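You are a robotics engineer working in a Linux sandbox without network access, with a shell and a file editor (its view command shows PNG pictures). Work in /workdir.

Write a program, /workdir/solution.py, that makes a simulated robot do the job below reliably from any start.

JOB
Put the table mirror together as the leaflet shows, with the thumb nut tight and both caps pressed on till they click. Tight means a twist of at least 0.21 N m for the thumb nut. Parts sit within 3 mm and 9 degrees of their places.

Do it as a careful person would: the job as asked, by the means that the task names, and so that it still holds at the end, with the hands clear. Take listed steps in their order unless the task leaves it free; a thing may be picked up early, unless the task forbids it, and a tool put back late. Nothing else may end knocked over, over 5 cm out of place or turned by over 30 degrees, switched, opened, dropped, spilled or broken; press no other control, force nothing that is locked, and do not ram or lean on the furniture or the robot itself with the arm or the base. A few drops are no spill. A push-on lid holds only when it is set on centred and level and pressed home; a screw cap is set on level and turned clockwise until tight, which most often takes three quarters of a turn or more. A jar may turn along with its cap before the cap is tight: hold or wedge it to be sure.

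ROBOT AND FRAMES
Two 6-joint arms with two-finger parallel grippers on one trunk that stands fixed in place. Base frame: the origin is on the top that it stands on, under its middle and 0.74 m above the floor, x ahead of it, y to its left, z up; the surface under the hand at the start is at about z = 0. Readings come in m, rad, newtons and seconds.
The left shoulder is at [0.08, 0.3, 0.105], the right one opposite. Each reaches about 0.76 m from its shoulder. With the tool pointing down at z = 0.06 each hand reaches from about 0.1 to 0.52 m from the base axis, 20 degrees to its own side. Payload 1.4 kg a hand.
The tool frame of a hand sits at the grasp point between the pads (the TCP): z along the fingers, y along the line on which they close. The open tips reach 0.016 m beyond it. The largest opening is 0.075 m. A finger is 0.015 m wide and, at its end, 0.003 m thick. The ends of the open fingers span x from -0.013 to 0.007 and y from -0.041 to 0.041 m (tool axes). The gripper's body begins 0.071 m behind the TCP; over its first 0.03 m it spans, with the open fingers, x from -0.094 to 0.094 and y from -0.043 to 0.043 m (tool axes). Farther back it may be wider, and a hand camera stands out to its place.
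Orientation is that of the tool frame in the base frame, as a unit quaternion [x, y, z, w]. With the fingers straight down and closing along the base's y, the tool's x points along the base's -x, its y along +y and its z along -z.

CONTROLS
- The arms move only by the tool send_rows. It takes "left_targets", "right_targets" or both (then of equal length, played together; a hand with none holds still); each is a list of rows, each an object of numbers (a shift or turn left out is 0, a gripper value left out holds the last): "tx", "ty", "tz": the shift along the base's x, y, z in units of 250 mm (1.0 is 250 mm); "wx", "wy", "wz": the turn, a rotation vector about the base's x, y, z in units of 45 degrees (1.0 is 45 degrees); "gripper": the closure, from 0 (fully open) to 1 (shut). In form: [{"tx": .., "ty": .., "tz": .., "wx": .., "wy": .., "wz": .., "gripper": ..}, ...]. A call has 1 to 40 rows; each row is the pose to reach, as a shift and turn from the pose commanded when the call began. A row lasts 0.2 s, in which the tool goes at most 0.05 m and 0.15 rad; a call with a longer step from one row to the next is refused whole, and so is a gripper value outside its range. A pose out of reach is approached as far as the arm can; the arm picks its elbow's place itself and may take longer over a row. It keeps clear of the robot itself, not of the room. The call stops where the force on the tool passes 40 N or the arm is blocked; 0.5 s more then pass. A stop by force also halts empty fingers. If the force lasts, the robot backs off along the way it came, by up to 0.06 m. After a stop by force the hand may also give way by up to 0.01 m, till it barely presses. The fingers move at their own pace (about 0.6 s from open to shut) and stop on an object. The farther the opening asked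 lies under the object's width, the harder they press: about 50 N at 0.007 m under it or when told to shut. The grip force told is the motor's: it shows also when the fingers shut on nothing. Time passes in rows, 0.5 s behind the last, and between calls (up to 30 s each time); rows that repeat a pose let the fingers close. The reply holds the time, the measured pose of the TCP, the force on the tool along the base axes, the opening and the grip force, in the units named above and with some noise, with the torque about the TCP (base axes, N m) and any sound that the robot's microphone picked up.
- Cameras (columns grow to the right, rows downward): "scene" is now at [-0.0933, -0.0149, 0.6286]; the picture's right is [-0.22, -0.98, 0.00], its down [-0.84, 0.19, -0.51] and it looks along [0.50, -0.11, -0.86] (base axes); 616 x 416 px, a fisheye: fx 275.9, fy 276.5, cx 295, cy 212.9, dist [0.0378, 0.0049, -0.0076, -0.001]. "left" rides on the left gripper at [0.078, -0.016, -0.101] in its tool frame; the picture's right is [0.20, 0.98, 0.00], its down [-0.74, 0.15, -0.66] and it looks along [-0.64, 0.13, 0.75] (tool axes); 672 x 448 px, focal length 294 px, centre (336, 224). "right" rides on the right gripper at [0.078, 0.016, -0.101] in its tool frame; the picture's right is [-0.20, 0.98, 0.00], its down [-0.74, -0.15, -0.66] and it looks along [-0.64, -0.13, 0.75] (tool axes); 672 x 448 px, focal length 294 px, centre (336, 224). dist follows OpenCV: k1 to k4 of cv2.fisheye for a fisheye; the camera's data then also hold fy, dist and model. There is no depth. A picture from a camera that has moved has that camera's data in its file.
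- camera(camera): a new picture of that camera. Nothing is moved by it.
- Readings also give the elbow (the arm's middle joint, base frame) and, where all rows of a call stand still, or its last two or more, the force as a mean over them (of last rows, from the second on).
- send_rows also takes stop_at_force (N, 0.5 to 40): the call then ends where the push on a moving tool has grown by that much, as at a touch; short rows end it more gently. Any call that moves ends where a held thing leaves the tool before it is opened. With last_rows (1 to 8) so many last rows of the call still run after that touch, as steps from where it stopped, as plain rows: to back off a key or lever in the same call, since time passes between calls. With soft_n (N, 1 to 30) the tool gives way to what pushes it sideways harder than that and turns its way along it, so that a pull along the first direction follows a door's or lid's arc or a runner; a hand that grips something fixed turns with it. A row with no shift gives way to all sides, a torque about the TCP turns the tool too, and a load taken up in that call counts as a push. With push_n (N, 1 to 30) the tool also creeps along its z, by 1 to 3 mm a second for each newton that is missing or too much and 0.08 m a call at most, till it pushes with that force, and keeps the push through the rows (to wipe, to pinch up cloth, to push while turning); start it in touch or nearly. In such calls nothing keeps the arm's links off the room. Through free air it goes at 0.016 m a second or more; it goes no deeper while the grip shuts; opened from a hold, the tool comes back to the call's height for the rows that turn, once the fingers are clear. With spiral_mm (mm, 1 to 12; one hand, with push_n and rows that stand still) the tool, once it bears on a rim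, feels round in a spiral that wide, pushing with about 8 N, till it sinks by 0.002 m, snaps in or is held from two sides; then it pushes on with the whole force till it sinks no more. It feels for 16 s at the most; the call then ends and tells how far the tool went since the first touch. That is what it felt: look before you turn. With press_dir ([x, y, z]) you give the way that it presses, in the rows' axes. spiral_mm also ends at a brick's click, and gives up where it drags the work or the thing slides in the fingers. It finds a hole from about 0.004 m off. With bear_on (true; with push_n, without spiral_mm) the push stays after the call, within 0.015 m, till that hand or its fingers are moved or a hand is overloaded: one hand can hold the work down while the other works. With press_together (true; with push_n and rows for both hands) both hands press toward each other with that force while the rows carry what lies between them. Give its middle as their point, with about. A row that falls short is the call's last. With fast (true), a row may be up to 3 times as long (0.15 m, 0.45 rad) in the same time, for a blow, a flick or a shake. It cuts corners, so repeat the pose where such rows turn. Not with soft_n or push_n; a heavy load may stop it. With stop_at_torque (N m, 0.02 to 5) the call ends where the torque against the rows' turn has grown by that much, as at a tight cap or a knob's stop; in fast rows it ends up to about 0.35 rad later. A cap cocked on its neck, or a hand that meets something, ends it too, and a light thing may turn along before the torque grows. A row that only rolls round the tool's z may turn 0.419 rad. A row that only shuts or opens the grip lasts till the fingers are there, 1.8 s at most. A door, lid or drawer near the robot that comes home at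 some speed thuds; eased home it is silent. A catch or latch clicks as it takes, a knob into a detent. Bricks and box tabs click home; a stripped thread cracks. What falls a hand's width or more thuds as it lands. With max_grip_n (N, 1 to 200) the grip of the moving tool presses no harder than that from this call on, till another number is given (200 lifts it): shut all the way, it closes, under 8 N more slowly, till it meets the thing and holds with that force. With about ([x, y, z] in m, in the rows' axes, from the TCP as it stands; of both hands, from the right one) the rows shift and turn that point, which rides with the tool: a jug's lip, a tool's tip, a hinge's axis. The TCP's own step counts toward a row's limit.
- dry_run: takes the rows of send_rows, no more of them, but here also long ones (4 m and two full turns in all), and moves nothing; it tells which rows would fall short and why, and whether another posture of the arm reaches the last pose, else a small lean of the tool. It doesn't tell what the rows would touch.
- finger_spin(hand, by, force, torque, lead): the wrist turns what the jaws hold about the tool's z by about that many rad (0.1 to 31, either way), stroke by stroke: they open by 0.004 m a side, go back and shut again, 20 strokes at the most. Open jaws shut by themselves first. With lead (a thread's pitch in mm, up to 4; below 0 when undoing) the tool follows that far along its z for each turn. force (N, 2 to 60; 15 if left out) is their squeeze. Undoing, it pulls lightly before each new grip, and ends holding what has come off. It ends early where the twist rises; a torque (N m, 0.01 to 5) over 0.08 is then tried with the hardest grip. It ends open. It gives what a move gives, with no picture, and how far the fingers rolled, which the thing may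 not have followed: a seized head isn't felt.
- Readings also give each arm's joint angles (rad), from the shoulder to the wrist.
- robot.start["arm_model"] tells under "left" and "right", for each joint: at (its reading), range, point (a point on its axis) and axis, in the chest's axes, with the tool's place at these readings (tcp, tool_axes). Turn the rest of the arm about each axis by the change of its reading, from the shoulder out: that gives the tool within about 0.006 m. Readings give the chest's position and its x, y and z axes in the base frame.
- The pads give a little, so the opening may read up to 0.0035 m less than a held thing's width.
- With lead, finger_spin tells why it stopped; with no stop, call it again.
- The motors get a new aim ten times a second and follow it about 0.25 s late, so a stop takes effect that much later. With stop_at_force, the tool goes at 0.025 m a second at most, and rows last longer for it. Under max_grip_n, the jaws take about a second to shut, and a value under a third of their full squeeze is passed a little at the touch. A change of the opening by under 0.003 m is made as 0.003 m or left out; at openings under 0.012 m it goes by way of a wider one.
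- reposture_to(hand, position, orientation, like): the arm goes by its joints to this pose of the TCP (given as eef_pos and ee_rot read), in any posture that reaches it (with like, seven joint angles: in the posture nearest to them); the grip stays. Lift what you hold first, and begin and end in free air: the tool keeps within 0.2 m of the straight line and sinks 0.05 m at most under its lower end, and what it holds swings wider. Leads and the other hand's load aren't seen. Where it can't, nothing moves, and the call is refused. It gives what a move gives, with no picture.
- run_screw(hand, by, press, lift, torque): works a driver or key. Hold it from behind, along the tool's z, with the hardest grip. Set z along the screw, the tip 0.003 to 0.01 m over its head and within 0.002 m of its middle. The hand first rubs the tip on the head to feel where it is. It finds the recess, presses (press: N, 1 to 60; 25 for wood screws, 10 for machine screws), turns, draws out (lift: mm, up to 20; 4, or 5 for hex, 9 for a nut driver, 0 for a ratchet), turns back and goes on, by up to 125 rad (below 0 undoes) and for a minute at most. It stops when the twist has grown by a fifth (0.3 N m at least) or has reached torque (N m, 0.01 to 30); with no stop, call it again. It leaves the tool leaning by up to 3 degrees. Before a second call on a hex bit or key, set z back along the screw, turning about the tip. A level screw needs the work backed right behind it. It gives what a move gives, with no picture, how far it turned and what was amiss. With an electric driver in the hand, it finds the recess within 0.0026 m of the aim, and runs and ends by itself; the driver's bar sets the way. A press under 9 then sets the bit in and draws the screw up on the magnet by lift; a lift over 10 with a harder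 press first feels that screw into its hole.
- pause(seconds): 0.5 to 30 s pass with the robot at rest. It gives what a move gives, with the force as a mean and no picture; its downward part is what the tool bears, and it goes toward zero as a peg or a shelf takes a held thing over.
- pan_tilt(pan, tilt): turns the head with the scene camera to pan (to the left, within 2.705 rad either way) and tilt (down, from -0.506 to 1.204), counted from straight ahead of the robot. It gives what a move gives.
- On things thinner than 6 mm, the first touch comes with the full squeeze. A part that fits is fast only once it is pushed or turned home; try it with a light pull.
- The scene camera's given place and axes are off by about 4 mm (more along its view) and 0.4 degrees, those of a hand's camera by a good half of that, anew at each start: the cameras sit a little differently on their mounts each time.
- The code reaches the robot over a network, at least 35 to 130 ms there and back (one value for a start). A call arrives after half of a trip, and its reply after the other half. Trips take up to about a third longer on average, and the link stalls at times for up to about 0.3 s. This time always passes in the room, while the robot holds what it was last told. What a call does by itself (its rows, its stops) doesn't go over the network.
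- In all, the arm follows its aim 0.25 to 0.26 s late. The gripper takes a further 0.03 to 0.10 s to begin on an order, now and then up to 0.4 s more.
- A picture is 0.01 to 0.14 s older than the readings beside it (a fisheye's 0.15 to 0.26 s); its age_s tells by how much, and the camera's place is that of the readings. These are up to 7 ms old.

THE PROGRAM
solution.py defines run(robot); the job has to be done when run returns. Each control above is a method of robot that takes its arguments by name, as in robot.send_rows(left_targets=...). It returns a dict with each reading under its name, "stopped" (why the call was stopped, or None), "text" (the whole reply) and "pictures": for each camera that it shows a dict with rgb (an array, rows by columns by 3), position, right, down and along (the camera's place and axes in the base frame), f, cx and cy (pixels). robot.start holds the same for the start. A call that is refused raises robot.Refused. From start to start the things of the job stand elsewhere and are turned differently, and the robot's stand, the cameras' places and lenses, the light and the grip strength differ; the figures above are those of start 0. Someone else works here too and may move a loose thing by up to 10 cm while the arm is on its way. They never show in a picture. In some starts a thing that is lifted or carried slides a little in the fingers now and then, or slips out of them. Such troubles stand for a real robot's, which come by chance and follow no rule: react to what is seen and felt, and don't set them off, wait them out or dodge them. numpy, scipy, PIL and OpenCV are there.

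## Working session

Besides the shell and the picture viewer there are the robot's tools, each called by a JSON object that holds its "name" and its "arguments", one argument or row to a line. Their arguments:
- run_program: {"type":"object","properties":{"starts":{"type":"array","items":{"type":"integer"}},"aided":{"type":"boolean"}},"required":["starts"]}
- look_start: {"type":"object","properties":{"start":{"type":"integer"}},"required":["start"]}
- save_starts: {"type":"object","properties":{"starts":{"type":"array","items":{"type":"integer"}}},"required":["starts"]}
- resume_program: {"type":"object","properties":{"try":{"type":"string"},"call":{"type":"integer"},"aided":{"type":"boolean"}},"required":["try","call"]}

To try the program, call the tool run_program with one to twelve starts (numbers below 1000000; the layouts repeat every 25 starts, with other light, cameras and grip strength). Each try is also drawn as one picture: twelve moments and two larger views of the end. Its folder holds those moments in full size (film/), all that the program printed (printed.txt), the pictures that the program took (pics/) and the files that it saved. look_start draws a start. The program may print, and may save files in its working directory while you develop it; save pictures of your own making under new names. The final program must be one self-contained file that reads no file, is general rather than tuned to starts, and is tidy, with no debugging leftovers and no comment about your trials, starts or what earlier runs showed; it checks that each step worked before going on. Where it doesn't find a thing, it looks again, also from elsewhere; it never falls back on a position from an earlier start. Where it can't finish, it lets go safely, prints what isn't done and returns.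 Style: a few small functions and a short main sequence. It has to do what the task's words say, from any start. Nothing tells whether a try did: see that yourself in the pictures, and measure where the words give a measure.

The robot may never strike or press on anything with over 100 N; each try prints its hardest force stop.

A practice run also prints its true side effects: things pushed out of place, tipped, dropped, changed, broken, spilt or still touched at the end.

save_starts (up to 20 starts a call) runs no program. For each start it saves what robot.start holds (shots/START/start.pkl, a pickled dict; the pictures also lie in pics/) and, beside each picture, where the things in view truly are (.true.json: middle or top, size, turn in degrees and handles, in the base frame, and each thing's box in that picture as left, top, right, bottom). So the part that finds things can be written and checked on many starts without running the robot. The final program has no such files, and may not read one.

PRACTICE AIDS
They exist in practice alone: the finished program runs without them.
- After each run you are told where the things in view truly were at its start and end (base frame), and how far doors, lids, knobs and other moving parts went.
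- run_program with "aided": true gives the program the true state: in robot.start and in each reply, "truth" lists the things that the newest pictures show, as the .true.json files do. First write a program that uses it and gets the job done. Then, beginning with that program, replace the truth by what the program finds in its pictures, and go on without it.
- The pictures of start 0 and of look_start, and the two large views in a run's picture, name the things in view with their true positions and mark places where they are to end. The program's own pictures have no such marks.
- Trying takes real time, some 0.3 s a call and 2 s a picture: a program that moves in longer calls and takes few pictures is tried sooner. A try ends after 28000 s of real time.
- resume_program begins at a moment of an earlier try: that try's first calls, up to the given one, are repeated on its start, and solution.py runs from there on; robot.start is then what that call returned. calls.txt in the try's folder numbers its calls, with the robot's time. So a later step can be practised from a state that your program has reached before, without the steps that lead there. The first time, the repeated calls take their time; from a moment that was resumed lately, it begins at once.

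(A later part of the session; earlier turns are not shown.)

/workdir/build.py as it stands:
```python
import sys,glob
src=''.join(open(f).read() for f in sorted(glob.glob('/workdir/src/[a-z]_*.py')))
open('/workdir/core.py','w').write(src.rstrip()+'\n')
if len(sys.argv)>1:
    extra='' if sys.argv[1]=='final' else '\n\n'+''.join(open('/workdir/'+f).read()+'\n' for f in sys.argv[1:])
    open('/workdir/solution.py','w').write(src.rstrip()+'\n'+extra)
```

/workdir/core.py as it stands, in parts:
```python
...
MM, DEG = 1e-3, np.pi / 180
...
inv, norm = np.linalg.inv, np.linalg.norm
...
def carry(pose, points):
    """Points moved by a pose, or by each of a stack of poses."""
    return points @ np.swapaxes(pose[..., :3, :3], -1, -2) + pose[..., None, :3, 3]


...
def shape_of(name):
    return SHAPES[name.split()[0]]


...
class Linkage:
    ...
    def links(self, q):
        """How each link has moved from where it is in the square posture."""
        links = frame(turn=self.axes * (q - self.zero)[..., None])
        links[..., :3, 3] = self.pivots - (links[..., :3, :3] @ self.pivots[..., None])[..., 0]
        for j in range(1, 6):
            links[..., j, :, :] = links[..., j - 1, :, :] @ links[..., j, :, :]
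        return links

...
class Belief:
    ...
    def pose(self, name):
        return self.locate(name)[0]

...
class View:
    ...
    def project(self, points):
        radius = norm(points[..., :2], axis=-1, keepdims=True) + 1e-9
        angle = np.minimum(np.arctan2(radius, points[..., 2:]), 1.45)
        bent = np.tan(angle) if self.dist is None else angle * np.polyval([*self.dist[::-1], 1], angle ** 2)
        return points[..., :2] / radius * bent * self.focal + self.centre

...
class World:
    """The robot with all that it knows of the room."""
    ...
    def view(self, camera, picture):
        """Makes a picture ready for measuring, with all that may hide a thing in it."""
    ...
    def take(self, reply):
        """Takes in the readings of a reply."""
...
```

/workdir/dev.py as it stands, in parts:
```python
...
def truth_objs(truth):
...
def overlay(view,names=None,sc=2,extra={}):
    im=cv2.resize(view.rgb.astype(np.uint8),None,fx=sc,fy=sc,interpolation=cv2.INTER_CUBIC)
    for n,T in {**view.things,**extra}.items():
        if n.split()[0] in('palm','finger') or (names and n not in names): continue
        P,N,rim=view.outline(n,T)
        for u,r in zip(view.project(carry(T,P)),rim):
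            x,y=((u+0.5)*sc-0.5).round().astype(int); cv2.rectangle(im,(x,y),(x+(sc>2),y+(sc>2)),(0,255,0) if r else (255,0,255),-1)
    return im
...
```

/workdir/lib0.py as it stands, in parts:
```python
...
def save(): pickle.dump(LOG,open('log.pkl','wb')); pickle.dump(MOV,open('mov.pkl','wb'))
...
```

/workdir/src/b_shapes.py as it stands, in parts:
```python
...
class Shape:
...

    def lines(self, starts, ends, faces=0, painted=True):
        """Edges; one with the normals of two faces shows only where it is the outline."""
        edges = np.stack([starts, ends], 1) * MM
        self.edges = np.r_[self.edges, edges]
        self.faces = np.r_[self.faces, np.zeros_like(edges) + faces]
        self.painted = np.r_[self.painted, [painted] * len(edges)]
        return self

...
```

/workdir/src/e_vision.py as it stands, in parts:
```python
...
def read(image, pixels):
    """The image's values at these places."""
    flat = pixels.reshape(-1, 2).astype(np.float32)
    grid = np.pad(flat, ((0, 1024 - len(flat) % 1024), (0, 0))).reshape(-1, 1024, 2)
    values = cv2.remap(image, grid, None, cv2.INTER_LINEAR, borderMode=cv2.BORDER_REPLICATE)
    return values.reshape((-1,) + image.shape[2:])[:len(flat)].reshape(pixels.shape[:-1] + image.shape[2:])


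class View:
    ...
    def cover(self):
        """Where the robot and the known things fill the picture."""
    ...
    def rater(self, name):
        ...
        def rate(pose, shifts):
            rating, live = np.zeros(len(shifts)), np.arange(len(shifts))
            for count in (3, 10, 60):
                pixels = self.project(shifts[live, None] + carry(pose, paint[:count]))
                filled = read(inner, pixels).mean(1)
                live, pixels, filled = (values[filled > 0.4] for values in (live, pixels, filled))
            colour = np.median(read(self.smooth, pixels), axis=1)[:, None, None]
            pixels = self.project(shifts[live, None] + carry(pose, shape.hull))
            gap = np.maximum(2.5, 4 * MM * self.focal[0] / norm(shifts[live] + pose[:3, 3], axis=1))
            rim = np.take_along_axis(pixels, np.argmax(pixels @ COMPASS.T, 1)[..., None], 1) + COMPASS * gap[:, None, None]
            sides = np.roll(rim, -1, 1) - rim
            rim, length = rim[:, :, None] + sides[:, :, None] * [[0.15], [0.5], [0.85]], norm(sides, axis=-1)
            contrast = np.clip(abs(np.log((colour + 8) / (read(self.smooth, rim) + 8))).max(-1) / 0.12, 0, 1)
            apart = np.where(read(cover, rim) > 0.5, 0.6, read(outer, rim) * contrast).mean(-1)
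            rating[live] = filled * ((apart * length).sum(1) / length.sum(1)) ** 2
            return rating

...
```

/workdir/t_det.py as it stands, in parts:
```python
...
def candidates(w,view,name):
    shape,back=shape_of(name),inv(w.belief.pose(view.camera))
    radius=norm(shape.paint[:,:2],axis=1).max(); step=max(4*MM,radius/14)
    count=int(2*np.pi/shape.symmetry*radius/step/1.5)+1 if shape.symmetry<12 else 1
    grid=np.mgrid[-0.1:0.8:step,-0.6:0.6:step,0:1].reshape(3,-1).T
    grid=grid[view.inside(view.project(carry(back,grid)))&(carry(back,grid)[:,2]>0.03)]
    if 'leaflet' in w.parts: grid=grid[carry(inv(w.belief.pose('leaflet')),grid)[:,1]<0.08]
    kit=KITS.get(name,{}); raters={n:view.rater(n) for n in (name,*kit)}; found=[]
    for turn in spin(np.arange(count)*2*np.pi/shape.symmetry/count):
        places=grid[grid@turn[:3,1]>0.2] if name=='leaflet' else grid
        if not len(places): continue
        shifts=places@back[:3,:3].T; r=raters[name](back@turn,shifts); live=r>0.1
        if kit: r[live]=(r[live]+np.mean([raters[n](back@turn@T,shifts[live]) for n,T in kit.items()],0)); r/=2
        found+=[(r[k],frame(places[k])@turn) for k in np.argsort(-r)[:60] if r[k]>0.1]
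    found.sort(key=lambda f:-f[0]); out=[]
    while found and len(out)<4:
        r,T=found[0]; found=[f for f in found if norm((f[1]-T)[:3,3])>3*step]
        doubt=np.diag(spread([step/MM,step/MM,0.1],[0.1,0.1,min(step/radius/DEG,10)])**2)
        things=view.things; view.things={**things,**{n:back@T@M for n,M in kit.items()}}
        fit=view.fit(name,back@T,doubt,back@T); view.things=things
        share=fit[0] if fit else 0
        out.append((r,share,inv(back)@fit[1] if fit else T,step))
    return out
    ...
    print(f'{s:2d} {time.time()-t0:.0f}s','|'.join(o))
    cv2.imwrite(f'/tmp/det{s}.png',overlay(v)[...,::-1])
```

```bash
cd /workdir; python - <<'E'
p='src/e_vision.py'; s=open(p).read()
s=s.replace("gap = np.maximum(2.5, 4 * MM * self.focal[0]","gap = np.maximum(2.5, shape.grain * self.focal[0]")
open(p,'w').write(s)
p='src/b_shapes.py'; s=open(p).read()
s=s.replace('''    def lines(self, starts''','''    @property
    def radius(self):
        return norm(self.paint[:, :2], axis=1).max()

    @property
    def grain(self):
        """How finely the thing's place is searched."""
        return max(4 * MM, self.radius / 12)

    def lines(self, starts''')
open(p,'w').write(s)
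p='t_det.py'; s=open(p).read()
s=s.replace("step=max(4*MM,radius/14)","step=shape.grain*0.8 if shape.grain>0.0041 else 0.004")
s=s.replace("cv2.imwrite(f'/tmp/det{s}.png',overlay(v)[...,::-1])","cv2.imwrite(f'/tmp/det{s}.png',(overlay(v)*(1+cv2.resize(v.cover(),None,fx=2,fy=2)[...,None]*[0.3,0,0.3])).clip(0,255)[...,::-1])")
open(p,'w').write(s)
E
python build.py; timeout 500 python t_det.py "[1,2,3,4,6,7,8,9,10,11,12,13]"; python - <<'E'
from PIL import Image
im=Image.new('RGB',(2000,700))
for k,s in enumerate((8,13)): im.paste(Image.open(f'/tmp/det{s}.png').crop((100,30,1100,730)),(1000*(k%2),700*(k//2)))
im.save('/tmp/a.png')
E
```

```text
 1 9s lea 68,97/43,20  8|foo 54,94/-----  8|rac 33,82/-----  6|hol 47,84/27,37  5|cro 78,73/-----  7|col 90,84/43,23  5|cap 64,74/-----  6|cap 61,65/20,14  4|nut 78,80/70,45[ 0.01 -0.31]  5
 2 10s lea 62,77/43,13  9|foo 68,90/----- 12|rac 36,78/----- 15|hol 60,84/30,15  8|cro 78,72/-----  7|col 86,78/33,40  8|cap 60,67/----- 13|cap 56,68/33,50 10|nut 98,85/75,70[0.2  0.53] 10
 3 8s lea 56,96/42,14  2|foo 64,92/-----  6|rac 31,85/36,24  5|hol 60,81/28,36  4|cro 81,55/-----  5|col 83,78/50,27  5|cap 63,64/-----  6|cap 63,58/18,26  7|nut 88,44/70,17[ 0.01 -0.29] 14
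 4 9s lea 60,92/35,14  8|foo 59,76/38, 9  7|rac 38,78/23,12  8|hol 67,80/-----  7|cro 81,81/-----  7|col 89,86/43,22  7|cap 56,79/-----  7|cap 62,60/15,20  7|nut 97,71/82, 4[ 0.29 -0.29]  8
 6 10s lea 68,98/47,17  9|foo 66,88/----- 10|rac 36,76/30,37  8|hol 60,84/-----  8|cro 78,71/-----  8|col 80,86/68,60  7|cap 64,81/----- 10|cap 59,29/33,61  8|nut 87,68/68,45[0.52 0.27]  8
 7 7s lea 58,50/31,24 11|foo 66,94/----- 10|rac 27,84/22,16  8|hol 67,80/-----  6|cro 80,82/-----  4|col 90,76/28,33  8|cap 60,73/-----  7|cap 54,65/14,31 10|nut 96,58/82,25[ 0.28 -0.3 ] 11
 8 7s lea 74,80/40,40 11|foo 59,81/-----  7|rac 29,71/32,18 13|hol 62,83/-----  7|cro 76,62/-----  5|col 78,83/38,22  7|cap 60,78/-----  8|cap 61,71/-----  8|nut 97,53/80,73[ 0.22 -0.56]  8
 9 7s lea 75,97/40, 9  4|foo 66,96/-----  3|rac 39,81/28,45  1|hol 61,85/-----  2|cro 66,83/-----  4|col 76,84/44,32  1|cap 66,69/-----  1|cap -----/-----|nut 99,92/84, 5[ 0.28 -0.32]  2
10 7s lea 82,97/42,15  6|foo 66,90/37,18  6|rac 39,80/24,13  6|hol 63,82/-----  6|cro 71,61/-----  5|col 87,81/41,19  5|cap 56,67/-----  5|cap 38,60/-----  7|nut 68,31/69,13[-0.09 -0.48]  7
11 8s lea 76,56/38,27 13|foo 58,98/37,15 11|rac 38,82/27,20  9|hol 66,84/----- 10|cro 70,62/-----  9|col 92,73/39,26 11|cap 62,72/----- 10|cap 60,72/----- 12|nut 99,95/82,18[ 0.29 -0.35] 10
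12 10s lea 59,42/46,25 11|foo 71,95/-----  5|rac 37,71/34,22  9|hol 58,85/-----  6|cro 73,70/-----  6|col 89,78/34,36  4|cap 60,71/-----  5|cap 58,72/32,64  4|nut 80,87/76,19[0.01 0.29]  8
13 12s lea 36,55/36,29 19|foo 72,59/-----  6|rac 37,77/-----  8|hol 60,83/-----  8|cro 67,81/-----  5|col 75,75/33,34  7|cap 65,63/31,51  4|cap -----/31,51|nut 99,87/78,29[0.01 0.27]  2[ WARN:0@9.860] global loadsave.cpp:1063 imwrite_ Unsupported depth image for selected encoder is fallbacked to CV_8U.
```

View /tmp/a.png

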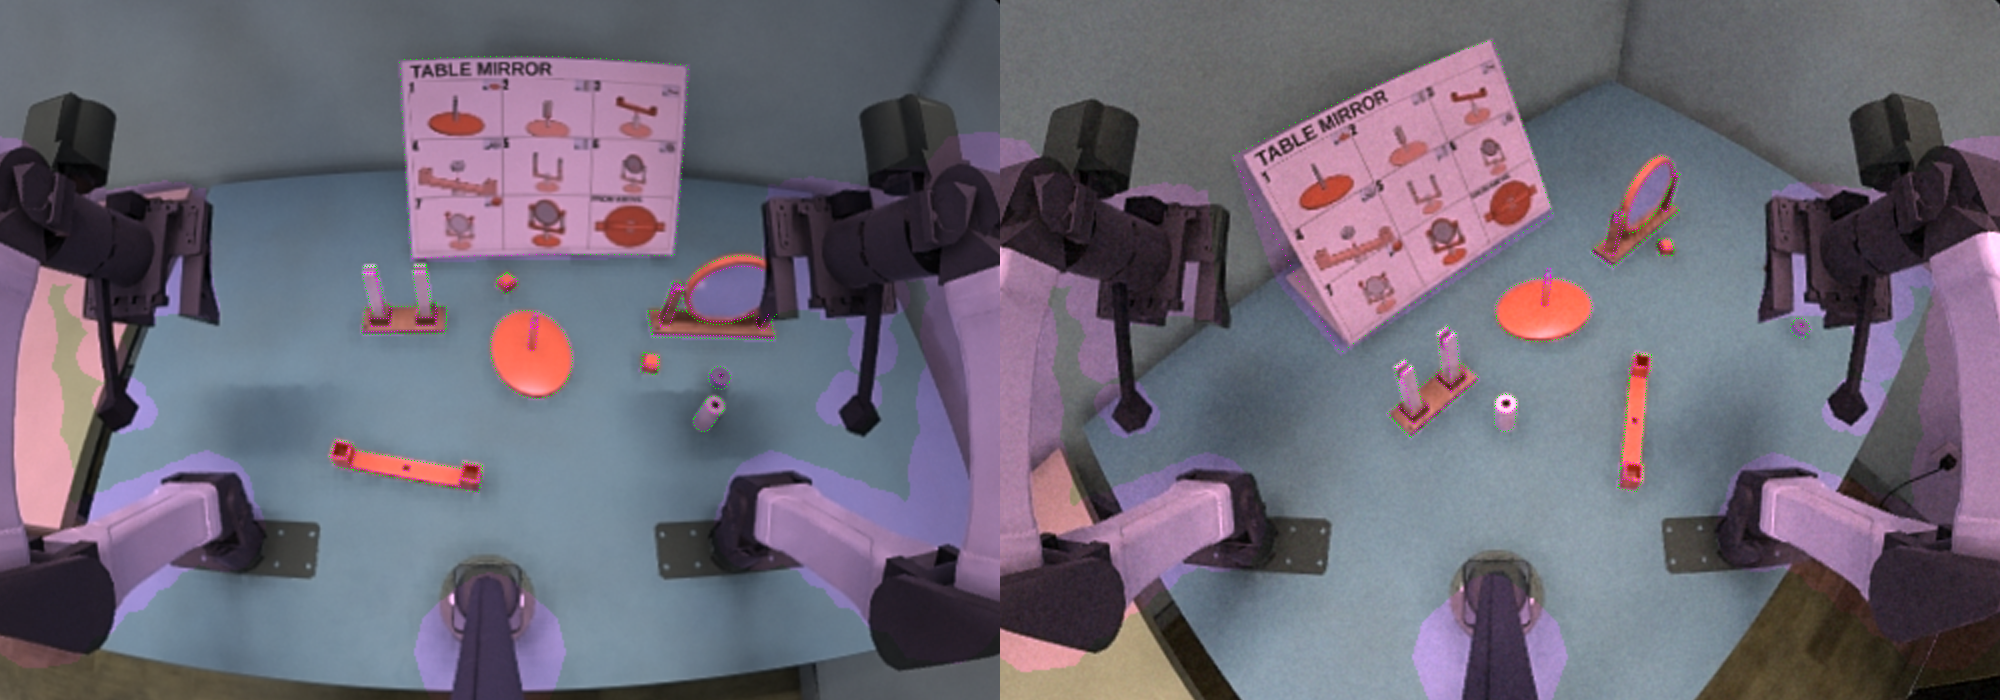

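```bash
cd /workdir; cat > t_x.py <<'E'
import sys,json,gzip,glob
from core import *
exec(open('dev.py').read())
from scipy.optimize import least_squares
for s in [1,2,3,4,6,7,8,9,10,11,12,13]:
    d=pickle.load(gzip.open(glob.glob(f'runs/*_start{s}/survey.pkl')[0]))
    class R: start=d['start']
    TO=truth_objs(d['start']['truth']); w=World(R); b=w.belief; x=d['shots'][0]; w.take(x['last']); v=w.view('scene',x['pic']); back=inv(b.pose(v.camera))
    P=shape_of('leaflet').paint; f=lambda T,P:np.percentile(read(v.warmth,v.project(carry(back@T,P))),[10,50,90])
    print(s,f(TO['leaflet'],P[::20]),f(TO['leaflet'],np.mgrid[-0.2:0.2:0.01,0.1:0.11,0.3:0.36:0.01].reshape(3,-1).T))
    if s in(8,13):
        o=0 if s==8 else 1000
        for px in ([(318,522),(318,576),(657,523),(660,577),(445,600),(490,553)] if s==8 else [(1330,520),(1328,573),(1662,520),(1665,574),(1450,595),(1497,550)]):
            u=np.array([(px[0]-o+100)/2,(px[1]+30)/2])-0.25
            print(least_squares(lambda p:v.project(carry(back,np.r_[p,0.01][None]))[0]-u,[0,0]).x.round(3).tolist(),end=' ')
        a=w.arms['left']; L=a.links(a.q)
        print([ (v.project(carry(back@L[3],(a.pivots[4]+X*k)[None]))[0]*2-[100,30]).round().tolist() for k in (0,0.05,0.1)])
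E
python t_x.py
```

```text
1 [0.32 0.35 0.65] [0.14 0.15 0.17]
2 [0.29 0.33 0.6 ] [0.17 0.19 0.2 ]
3 [0.34 0.36 0.61] [0.18 0.19 0.2 ]
4 [0.32 0.34 0.67] [0.18 0.19 0.2 ]
6 [0.29 0.33 0.58] [0.12 0.14 0.15]
7 [0.33 0.36 0.63] [0.2  0.2  0.22]
8 [0.3  0.33 0.61] [0.14 0.15 0.16]
[0.088, 0.203] [0.023, 0.196] [0.086, -0.199] [0.021, -0.195] [0.001, 0.049] [0.055, -0.001] [[64.0, 226.0], [71.0, 160.0], [82.0, 99.0]]
9 [0.31 0.33 0.6 ] [0.12 0.14 0.15]
10 [0.28 0.32 0.57] [0.11 0.12 0.14]
11 [0.31 0.35 0.59] [0.15 0.17 0.18]
12 [0.31 0.35 0.61] [0.15 0.17 0.18]
13 [0.32 0.35 0.6 ] [0.17 0.19 0.2 ]
[0.092, 0.189] [0.029, 0.184] [0.092, -0.204] [0.027, -0.201] [0.009, 0.044] [0.061, -0.008] [[64.0, 228.0], [72.0, 162.0], [82.0, 101.0]]
```

```bash
cd /workdir && wc -l src/*.py *.py && cat build.py && cat src/a_frames.py src/b_shapes.py
```

```text
    78 src/a_frames.py
   188 src/b_shapes.py
    79 src/c_arm.py
    84 src/d_belief.py
   204 src/e_vision.py
    70 src/f_hand.py
   140 src/g_world.py
   217 src/h_plan.py
    64 src/i_skills.py
    56 ba0.py
     6 build.py
    37 cal0.py
    35 cal1.py
  1122 core.py
    91 dev.py
     7 dump.py
    58 exp.py
    48 exp1.py
     9 exp2.py
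    20 exp3.py
    58 exp4.py
    22 exp5.py
    14 exp6.py
    30 kin.py
    97 lib0.py
     6 movs.py
    18 ov.py
     8 ovs.py
    10 sheet.py
  1176 solution.py
    47 t_det.py
    12 t_fit.py
    13 t_kp.py
    10 t_nut.py
    14 t_park.py
    22 t_site.py
    27 t_tour.py
    17 t_x.py
   117 vis0.py
  4331 total
import sys,glob
src=''.join(open(f).read() for f in sorted(glob.glob('/workdir/src/[a-z]_*.py')))
open('/workdir/core.py','w').write(src.rstrip()+'\n')
if len(sys.argv)>1:
    extra='' if sys.argv[1]=='final' else '\n\n'+''.join(open('/workdir/'+f).read()+'\n' for f in sys.argv[1:])
    open('/workdir/solution.py','w').write(src.rstrip()+'\n'+extra)
"""Puts the table mirror together as its leaflet shows.

The parts are found by colour and then measured by fitting their edges to the pictures. One Kalman
filter holds the parts' poses together with the errors of the arms and cameras, so that a held part
can be steered onto its seat. Lengths are in metres, except where a shape or table says millimetres.
"""
import functools
import itertools
import re

import cv2
import numpy as np
from scipy.sparse.csgraph import dijkstra
from scipy.spatial import ConvexHull
from scipy.spatial.distance import cdist
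from scipy.spatial.transform import Rotation

MM, DEG = 1e-3, np.pi / 180
X, Y, Z = np.eye(3)
SIDES = ("left", "right")
inv, norm = np.linalg.inv, np.linalg.norm


class Trouble(Exception):
    """A step did not work out."""


# ---------------------------------------------------------------- frames

def frame(shift=(0, 0, 0), turn=(0, 0, 0)):
    """4 x 4 pose(s) from shift(s) and rotation vector(s)."""
    shift, turn = np.broadcast_arrays(np.asarray(shift, float), np.asarray(turn, float))
    pose = np.zeros(shift.shape[:-1] + (4, 4))
    pose[..., :3, :3] = Rotation.from_rotvec(turn.reshape(-1, 3).copy()).as_matrix().reshape(shift.shape + (3,))
    pose[..., :3, 3], pose[..., 3, 3] = shift, 1
    return pose


def spin(angle, axis=Z):
    return frame(turn=np.multiply.outer(angle, axis))


def from_axes(origin, axes):
    return frame(origin, Rotation.from_matrix(np.transpose(axes)).as_rotvec())


def camera_pose(picture):
    return from_axes(picture["position"], [picture["right"], picture["down"], picture["along"]])


def unframe(pose):
    """Shift and rotation vector of a pose, as six numbers."""
    return np.r_[pose[:3, 3], Rotation.from_matrix(pose[:3, :3]).as_rotvec()]


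def carry(pose, points):
    """Points moved by a pose, or by each of a stack of poses."""
    return points @ np.swapaxes(pose[..., :3, :3], -1, -2) + pose[..., None, :3, 3]


def line(start, end, pace):
    """Poses from just after the start to the end, at most this far apart."""
    step = unframe(inv(start) @ end)
    shares = np.linspace(0, 1, 2 + int(max(norm(step[:3]) / pace, norm(step[3:]) / 0.13)))[1:, None]
    return start @ frame(shares * step[:3], shares * step[3:])


def adjoint(pose):
    """Turns a small motion given in the pose's own frame into one in the outer frame."""
    turn = pose[:3, :3]
    return np.block([[turn, np.cross(pose[:3, 3], turn.T).T], [np.zeros((3, 3)), turn]])


def spread(shift_mm, turn_deg):
    """Six standard deviations from one or three for the shift and one or three for the turn."""
    return np.r_[np.ones(3) * shift_mm * MM, np.ones(3) * turn_deg * DEG]


# ---------------------------------------------------------------- shapes (millimetres)

def square(a, b, z, x=0, y=0):
    return np.array([[x + a, y + b, z], [x - a, y + b, z], [x - a, y - b, z], [x + a, y - b, z]], float)


def ring(a, z, corners=12, b=None):
    angle = np.arange(corners) * 2 * np.pi / corners
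    return np.c_[a * np.cos(angle), (b or a) * np.sin(angle), np.full(corners, z)]


def skin(corners, spacing):
    """Points about this far apart all over the convex hull of the corners."""
    points = []
    for a, b, c in corners[ConvexHull(corners).simplices]:
        steps = np.linspace(0, 1, int(max(norm(b - a), norm(c - a), norm(c - b)) / spacing) + 2)
        s, t = np.meshgrid(steps, steps)
        points.append((a + s[..., None] * (b - a) + t[..., None] * (c - a))[s + t < 1.001])
    points = np.vstack([corners] + points)
    return points[np.unique(np.round(points / spacing), axis=0, return_index=True)[1]]


class Shape:
    """Edges to look for in pictures, and convex solids that hide things and stand in the way."""

    def __init__(self, colour=None, symmetry=2):
        self.colour, self.symmetry = colour, symmetry
        self.edges, self.faces = np.zeros((0, 2, 3)), np.zeros((0, 2, 3))
        self.painted = np.zeros(0, bool)
        self.solids, self.points, self.paint = [], np.zeros((0, 3)), np.zeros((0, 3))

    def hull(self):
        corners = self.paint[ConvexHull(self.paint.round(4), qhull_options="QJ").vertices]
        return corners[::len(corners) // 60 + 1]

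    @property
    def radius(self):
        return norm(self.paint[:, :2], axis=1).max()

    @property
    def grain(self):
        """How finely the thing's place is searched."""
        return max(4 * MM, self.radius / 12)

    def lines(self, starts, ends, faces=0, painted=True):
        """Edges; one with the normals of two faces shows only where it is the outline."""
        edges = np.stack([starts, ends], 1) * MM
        self.edges = np.r_[self.edges, edges]
        self.faces = np.r_[self.faces, np.zeros_like(edges) + faces]
        self.painted = np.r_[self.painted, [painted] * len(edges)]
        return self

    def loop(self, corners, faces=0, painted=True):
        return self.lines(corners, np.roll(corners, -1, 0), faces, painted)

    def solid(self, corners, painted=True):
        corners = np.reshape(corners, (-1, 3)) * MM
        planes = np.unique(ConvexHull(corners).equations.round(6), axis=0)
        self.solids.append((planes, corners))
        points = skin(corners, 3 * MM)
        self.points = np.r_[self.points, points]
        self.paint = np.r_[self.paint, points] if painted else self.paint
        return self

    def loft(self, loops, rounded=False, rims=None, solid=True, painted=True):
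        """A body through a stack of loops; of a rounded one, only the listed rims are sharp."""
        loops = np.array(loops, float)
        sides = np.cross(np.roll(loops[:-1], -1, 1) - loops[:-1], loops[1:] - loops[:-1])
        lid = np.cross(loops[0], np.roll(loops[0], -1, 0)).sum(0) + 0 * sides[:1]
        normals = np.r_[-lid, sides, lid]
        for k, loop in enumerate(loops):
            self.loop(loop, 0 if rims is None or k in rims else np.stack(normals[k:k + 2], 1), painted)
            if k:
                self.lines(loops[k - 1], loop, np.stack([np.roll(normals[k], 1, 0), normals[k]], 1) * rounded, painted)
        return self.solid(loops, painted) if solid else self

    def box(self, a, b, bottom, top, x=0, y=0, painted=True):
        return self.loft([square(a, b, bottom, x, y), square(a, b, top, x, y)], painted=painted)


def foot_shape():
    profile = (0.985, 0), (1, 7.2), (0.985, 9.2), (0.6, 13.8), (0.1, 15.7)
    shape = Shape("orange").loft([ring(71.3 * k, z, 48, 55 * k) for k, z in profile], True, [0])
    shape.loft([ring(5, 15.7, 16), ring(5, 64.5, 16)], True, painted=False)
    shape.box(3.6, 3.6, 64.5, 74.5, painted=False)
    return shape.loft([ring(2.9, 74.5), ring(2.9, 86), ring(1.9, 87)], True, [], painted=False)


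def crossbar_shape():
    shape = Shape("orange").box(68.5, 11.5, 0, 9.5).loop(square(3.8, 3.8, 9.5))
    for x in (-80, 80):
        shape.box(11.5, 11.5, 0, 31.5, x).loop(square(8.6, 8.6, 31.5, x))
    return shape


def fork(shape, x, length, width, bottom, floor, top):
    """Adds an upright with a bevelled slot along x."""
    prong = np.array([(width, bottom), (width, top), (4.8, top), (3.3, top - 1.5), (3.3, floor)])
    ends = x - length, x + length
    shape.loft([np.c_[np.full(10, end), np.r_[prong, prong[::-1] * [-1, 1]]] for end in ends], solid=False)
    for sign in (-1, 1):
        shape.solid([np.c_[np.full(5, end), prong * [sign, 1]] for end in ends])
    return shape.solid([square(length, width, z, x) for z in (bottom, floor)])


def mirror_shape():
    def circle(radius, y):
        return ring(radius, y, 48)[:, [0, 2, 1]]
    shape = Shape("orange")
    shape.loft([circle(66.3, -6.3), circle(67.3, -5.3), circle(67.3, 5.3), circle(66.3, 6.3)], True, [])
    shape.paint = shape.paint[norm(shape.paint[:, ::2], axis=1) > 61 * MM]
    tab = np.array([(3, 4), (2, 5), (-2, 5), (-3, 4), (-3, -4), (-2, -5), (2, -5), (3, -4)])
    for sign in (-1, 1):
        shape.loop(circle(60, 6.3 * sign)).loft([np.c_[np.full(8, x * sign), tab] for x in (71, 87)], painted=False)
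        shape.solid([ring(6, x * sign)[:, ::-1] for x in (66, 70)], painted=False)
    return shape


def holder_shape():
    shape = Shape("wood").box(60, 22, 0, 7)
    for x in (-33, 33):
        shape.box(13.5, 13.5, 7, 25.5, x)
    return shape


def rack_shape():
    shape = Shape("wood").box(100, 22, 0, 7)
    for x in (-80, 80):
        fork(shape, x, 6, 8.7, 7, 75, 86)
    return shape


def leaflet_shape():
    front = np.array([[210.4, -96.3, 4.9], [210.4, 54.3, 265.2], [-210.4, 54.3, 265.2], [-210.4, -96.3, 4.9]])
    shape = Shape("paper", 1).loop(front).solid(np.r_[front, square(210.4, 96, 0)])
    shape.paint = shape.paint[shape.paint @ [0, -0.866, 0.5] > 83 * MM]
    return shape


SHAPES = {
    "foot": foot_shape(),
    "column": Shape("cream", 12).loft([ring(13.2, 0), ring(13.2, 50)], True).loop(ring(5.5, 50)),
    "crossbar": crossbar_shape(),
    "nut": Shape("grey", 12).loft([ring(15, 3), ring(15, 15)], True).loop(ring(3, 15)).solid([ring(8, 0), ring(8, 3)]),
    "post": fork(Shape("cream"), 0, 8, 8, 0, 80, 102),
    "mirror": mirror_shape(),
    "cap": Shape("orange", 4).loft([square(11.4, 11.4, 0), square(11.4, 11.4, 13.5), square(8.35, 8.35, 18)]),
    "holder": holder_shape(),
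    "rack": rack_shape(),
    "leaflet": leaflet_shape(),
}

# Sections of a finger from its tip to its root: z, x of its two edges, thickness.
FINGER = np.array([(14.7, -3, 6.7, 2.2), (8, -11.4, 7, 3.3), (-10, -24.4, 7, 6.5), (-22, -33, 7, 10.9),
                   (-50, -64, 7, 22.6), (-71, -94, 10, 27)])
FINGER_LOOPS = np.array([[(a, 0, z), (b, 0, z), (b, t, z), (a, t, z)] for z, a, b, t in FINGER])
OPEN = 74.9 * MM


def finger_shape():
    """One finger with its pad in the plane y = 0."""
    shape = Shape()
    for k in range(len(FINGER) - 1):
        shape.solid(FINGER_LOOPS[k:k + 2])
    return shape


def open_hand_shape():
    """The outline of the open fingers, which tells where the hand's camera truly sits."""
    shape = Shape()
    for line in ([(7, 22.6, -50), (7, 10.9, -22), (7, 6.5, -10), (7, 3.1, 9)],
                 [(6.7, 2.2, 14), (6.7, 0.2, 14)], [(4, 0, 14.7), (-3, 0, 14.7)],
                 [(-11.4, 0, 8), (-24.4, 0, -10), (-38.5, 0, -30)]):
        for sign in (-1, 1):
            corners = (np.array(line) + Y * OPEN / MM / 2) * [1, sign, 1]
            shape.lines(corners[:-1], corners[1:])
    return shape


SHAPES.update(finger=finger_shape(), hand=open_hand_shape(),
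              palm=Shape().box(52, 43, -101, -69, -42))


def shape_of(name):
    return SHAPES[name.split()[0]]
```

```bash
cd /workdir && cat src/c_arm.py src/d_belief.py
```

```text
# ---------------------------------------------------------------- arm

class Linkage:
    """Forward and inverse kinematics of one arm, for single postures or stacks of them."""

    SQUARE = np.array([0, 0, 1, 1, 1, 0]) * np.pi / 2  # upper arm upright, tool straight down

    def __init__(self, start, side):
        model = start["arm_model"][side]
        self.used = [j for j, axis in enumerate(model["axis"]) if any(axis)]
        self.zero, self.limits, pivots, axes = (
            np.array(model[key], float)[self.used] for key in ("at", "range", "point", "axis"))
        self.pivots, self.axes = pivots + start["chest position"], axes / norm(axes, axis=1)[:, None]
        self.start_tool = from_axes(np.add(model["tcp"], start["chest position"]), model["tool_axes"])
        links = self.links(self.SQUARE)
        self.pivots = carry(links, self.pivots[:, None])[:, 0]
        self.pivots[:, 1] = self.pivots[0, 1]
        self.pivots[4:] = self.pivots[5, 0], self.pivots[0, 1], self.pivots[4, 2]
        self.axes = np.round(links[:, :3, :3] @ self.axes[..., None])[..., 0]
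        self.tool = frame((links[5] @ self.start_tool)[:3, 3], np.pi * Y)
        self.zero, self.drag = self.SQUARE, np.ones(6)

    def links(self, q):
        """How each link has moved from where it is in the square posture."""
        links = frame(turn=self.axes * (q - self.zero)[..., None])
        links[..., :3, 3] = self.pivots - (links[..., :3, :3] @ self.pivots[..., None])[..., 0]
        for j in range(1, 6):
            links[..., j, :, :] = links[..., j - 1, :, :] @ links[..., j, :, :]
        return links

    def forward(self, q):
        return self.links(q)[..., 5, :, :] @ self.tool

    def inverse(self, tool):
        """Joint angles for tool pose(s); beyond reach they lie outside the joints' ranges."""
        moved = tool @ inv(self.tool)
        wrist = carry(moved, self.pivots[5:])[..., 0, :] - self.pivots[0]
        heading = np.arctan2(wrist[..., 1], wrist[..., 0])
        m = spin(-heading) @ moved
        pitch = np.arctan2(m[..., 0, 2], m[..., 2, 2])
        in_plane = (self.pivots - self.pivots[0]) @ [1j, 0, 1]
        upper, fore, drop = np.diff(in_plane[1:5])
        span = wrist[..., 2] + 1j * norm(wrist[..., :2], axis=-1) - drop * np.exp(1j * pitch) - in_plane[1]
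        cosine = (abs(span) ** 2 - abs(upper) ** 2 - abs(fore) ** 2) / (2 * abs(upper * fore))
        elbow = np.arccos(np.clip(cosine, -1, 1)) - np.angle(fore / upper)
        shoulder = np.angle(span / (upper + fore * np.exp(1j * elbow)))
        angles = np.stack([heading, shoulder, elbow, pitch - shoulder - elbow,
                           np.arcsin(np.clip(-m[..., 1, 2], -1, 1)), np.arctan2(m[..., 1, 0], m[..., 1, 1])], -1)
        return self.zero + angles * self.axes.sum(1)

    def leeway(self, q):
        return np.minimum(q - self.limits[:, 0], self.limits[:, 1] - q).min(-1)

    def jacobian(self, q):
        """Motion of the tool, in its own frame, for a turn of each joint."""
        links = inv(self.forward(q)) @ self.links(q)
        axes = (links[:, :3, :3] @ self.axes[..., None])[..., 0]
        return np.c_[np.cross(carry(links, self.pivots[:, None])[:, 0], axes), axes].T

    def gravity(self, q):
        """Torque of the arm's own weight about each joint."""
        links, p = self.links(q), self.pivots
        centres = np.array([p[0], (p[1] + p[2]) / 2, (p[2] + p[3]) / 2, p[3], p[4], p[5] - [0.009, 0, 0.076]])
        weights = 9.81 * np.array([0, 1.5, 1, 0.45, 0.4, 0.7])[:, None]
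        centres, pivots = (carry(links, x[:, None])[..., 0, :] for x in (centres, p))
        arms = np.flip(np.cumsum(np.flip(weights * centres, -2), -2), -2) - np.cumsum(weights[::-1], 0)[::-1] * pivots
        return ((links[..., :3, :3] @ self.axes[..., None])[..., 0] * np.cross(arms, -Z)).sum(-1)

    def give(self, q, force):
        """How far beyond a posture the joints must aim for the pads to push down with this force."""
        push = self.forward(q)[2, :3] * -force
        return self.jacobian(q).T @ np.r_[push, np.cross(Z * 8 * MM, push)] / [80, 80, 80, 10, 10, 10]

    def friction(self, q):
        """How far each joint trails its aim."""
        load = np.array([0, 2, 1.5, 8, 0, 0]) * abs(self.gravity(q))
        return self.drag * (np.array([5, 5, 6, 9, 10, 10]) + load) * 1e-3


# ---------------------------------------------------------------- what is where

class Belief:
    """Kalman filter over a tree of frames and the joints' error terms, six numbers each."""

    def __init__(self):
        self.value, self.parent, self.rows, self.arms = {}, {}, {}, {}
        self.cov = np.zeros((0, 0))

    def define(self, name, value, sigma, parent=None):
        """Enters a frame or term anew, with nothing known of it but this."""
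        if name not in self.rows:
            self.rows[name] = slice(len(self.cov), len(self.cov) + 6)
            self.cov = np.pad(self.cov, (0, 6))
        self.value[name], self.parent[name] = value, parent
        self.cov[self.rows[name]] = self.cov[:, self.rows[name]] = 0
        self.loosen(name, sigma)

    def loosen(self, name, sigma, along=np.eye(4)):
        """Allows for an unseen motion of a frame, about and along the axes of a pose within it."""
        effect = adjoint(along) * sigma
        self.cov[self.rows[name], self.rows[name]] += effect @ effect.T

    def fade(self, name, kept, sigma):
        """Lets an error term drift toward a new random value."""
        self.value[name] = frame(*np.split(unframe(self.value[name]) * kept, 2))
        self.cov[self.rows[name]] *= kept
        self.cov[:, self.rows[name]] *= kept
        self.loosen(name, sigma * np.sqrt(1 - kept ** 2))

    def locate(self, name):
        """Pose of a frame in the room, and how it depends on the filter's state."""
        if name is None:
            return np.eye(4), np.zeros((6, len(self.cov)))
        pose, jacobian = self.locate(self.parent[name])
        if name in self.arms:
            arm = self.arms[name]
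            q = arm.q + arm.bend(arm.q)
            tool = arm.forward(q)
            pose, jacobian, joints = pose @ tool, adjoint(inv(tool)) @ jacobian, arm.jacobian(q)
            for term, factor in arm.terms(arm.q):
                jacobian[:, self.rows[term]] += joints * factor
        jacobian = adjoint(inv(self.value[name])) @ jacobian
        jacobian[:, self.rows[name]] += np.eye(6)
        return pose @ self.value[name], jacobian

    def pose(self, name):
        return self.locate(name)[0]

    def relate(self, origin, name):
        """Pose of one frame as seen from another, and how it depends on the state."""
        (a, by_a), (b, by_b) = self.locate(origin), self.locate(name)
        return inv(a) @ b, by_b - adjoint(inv(b) @ a) @ by_a

    def doubt(self, origin, name):
        jacobian = self.relate(origin, name)[1]
        return jacobian @ self.cov @ jacobian.T + 1e-12 * np.eye(6)

    def settle(self, origin, name, pose, information):
        """Takes in a measurement, given the most likely relative pose that follows from it."""
        gain = self.cov @ self.relate(origin, name)[1].T
        doubt = self.doubt(origin, name)
        for _ in range(3):
            change = gain @ np.linalg.solve(doubt, unframe(inv(self.relate(origin, name)[0]) @ pose))
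            for key, rows in self.rows.items():
                value, step = self.value[key], change[rows]
                self.value[key] = value + step if value.ndim == 1 else value @ frame(step[:3], step[3:])
        self.cov -= gain @ np.linalg.solve(np.eye(6) + information @ doubt, information) @ gain.T
        self.cov = (self.cov + self.cov.T) / 2

    def insist(self, origin, name, pose, sigma):
        """Takes in that one frame has this pose as seen from another."""
        now, doubt = self.relate(origin, name)[0], self.doubt(origin, name)
        step = doubt @ np.linalg.solve(doubt + np.diag(sigma ** 2), unframe(inv(now) @ pose))
        self.settle(origin, name, now @ frame(step[:3], step[3:]), np.diag(sigma ** -2.0))

    def attach(self, name, parent):
        """From now on the frame rides with another parent."""
        pose, jacobian = self.relate(parent, name)
        change = np.eye(len(self.cov))
        change[self.rows[name]] = jacobian
        self.value[name], self.parent[name], self.cov = pose, parent, change @ self.cov @ change.T
```

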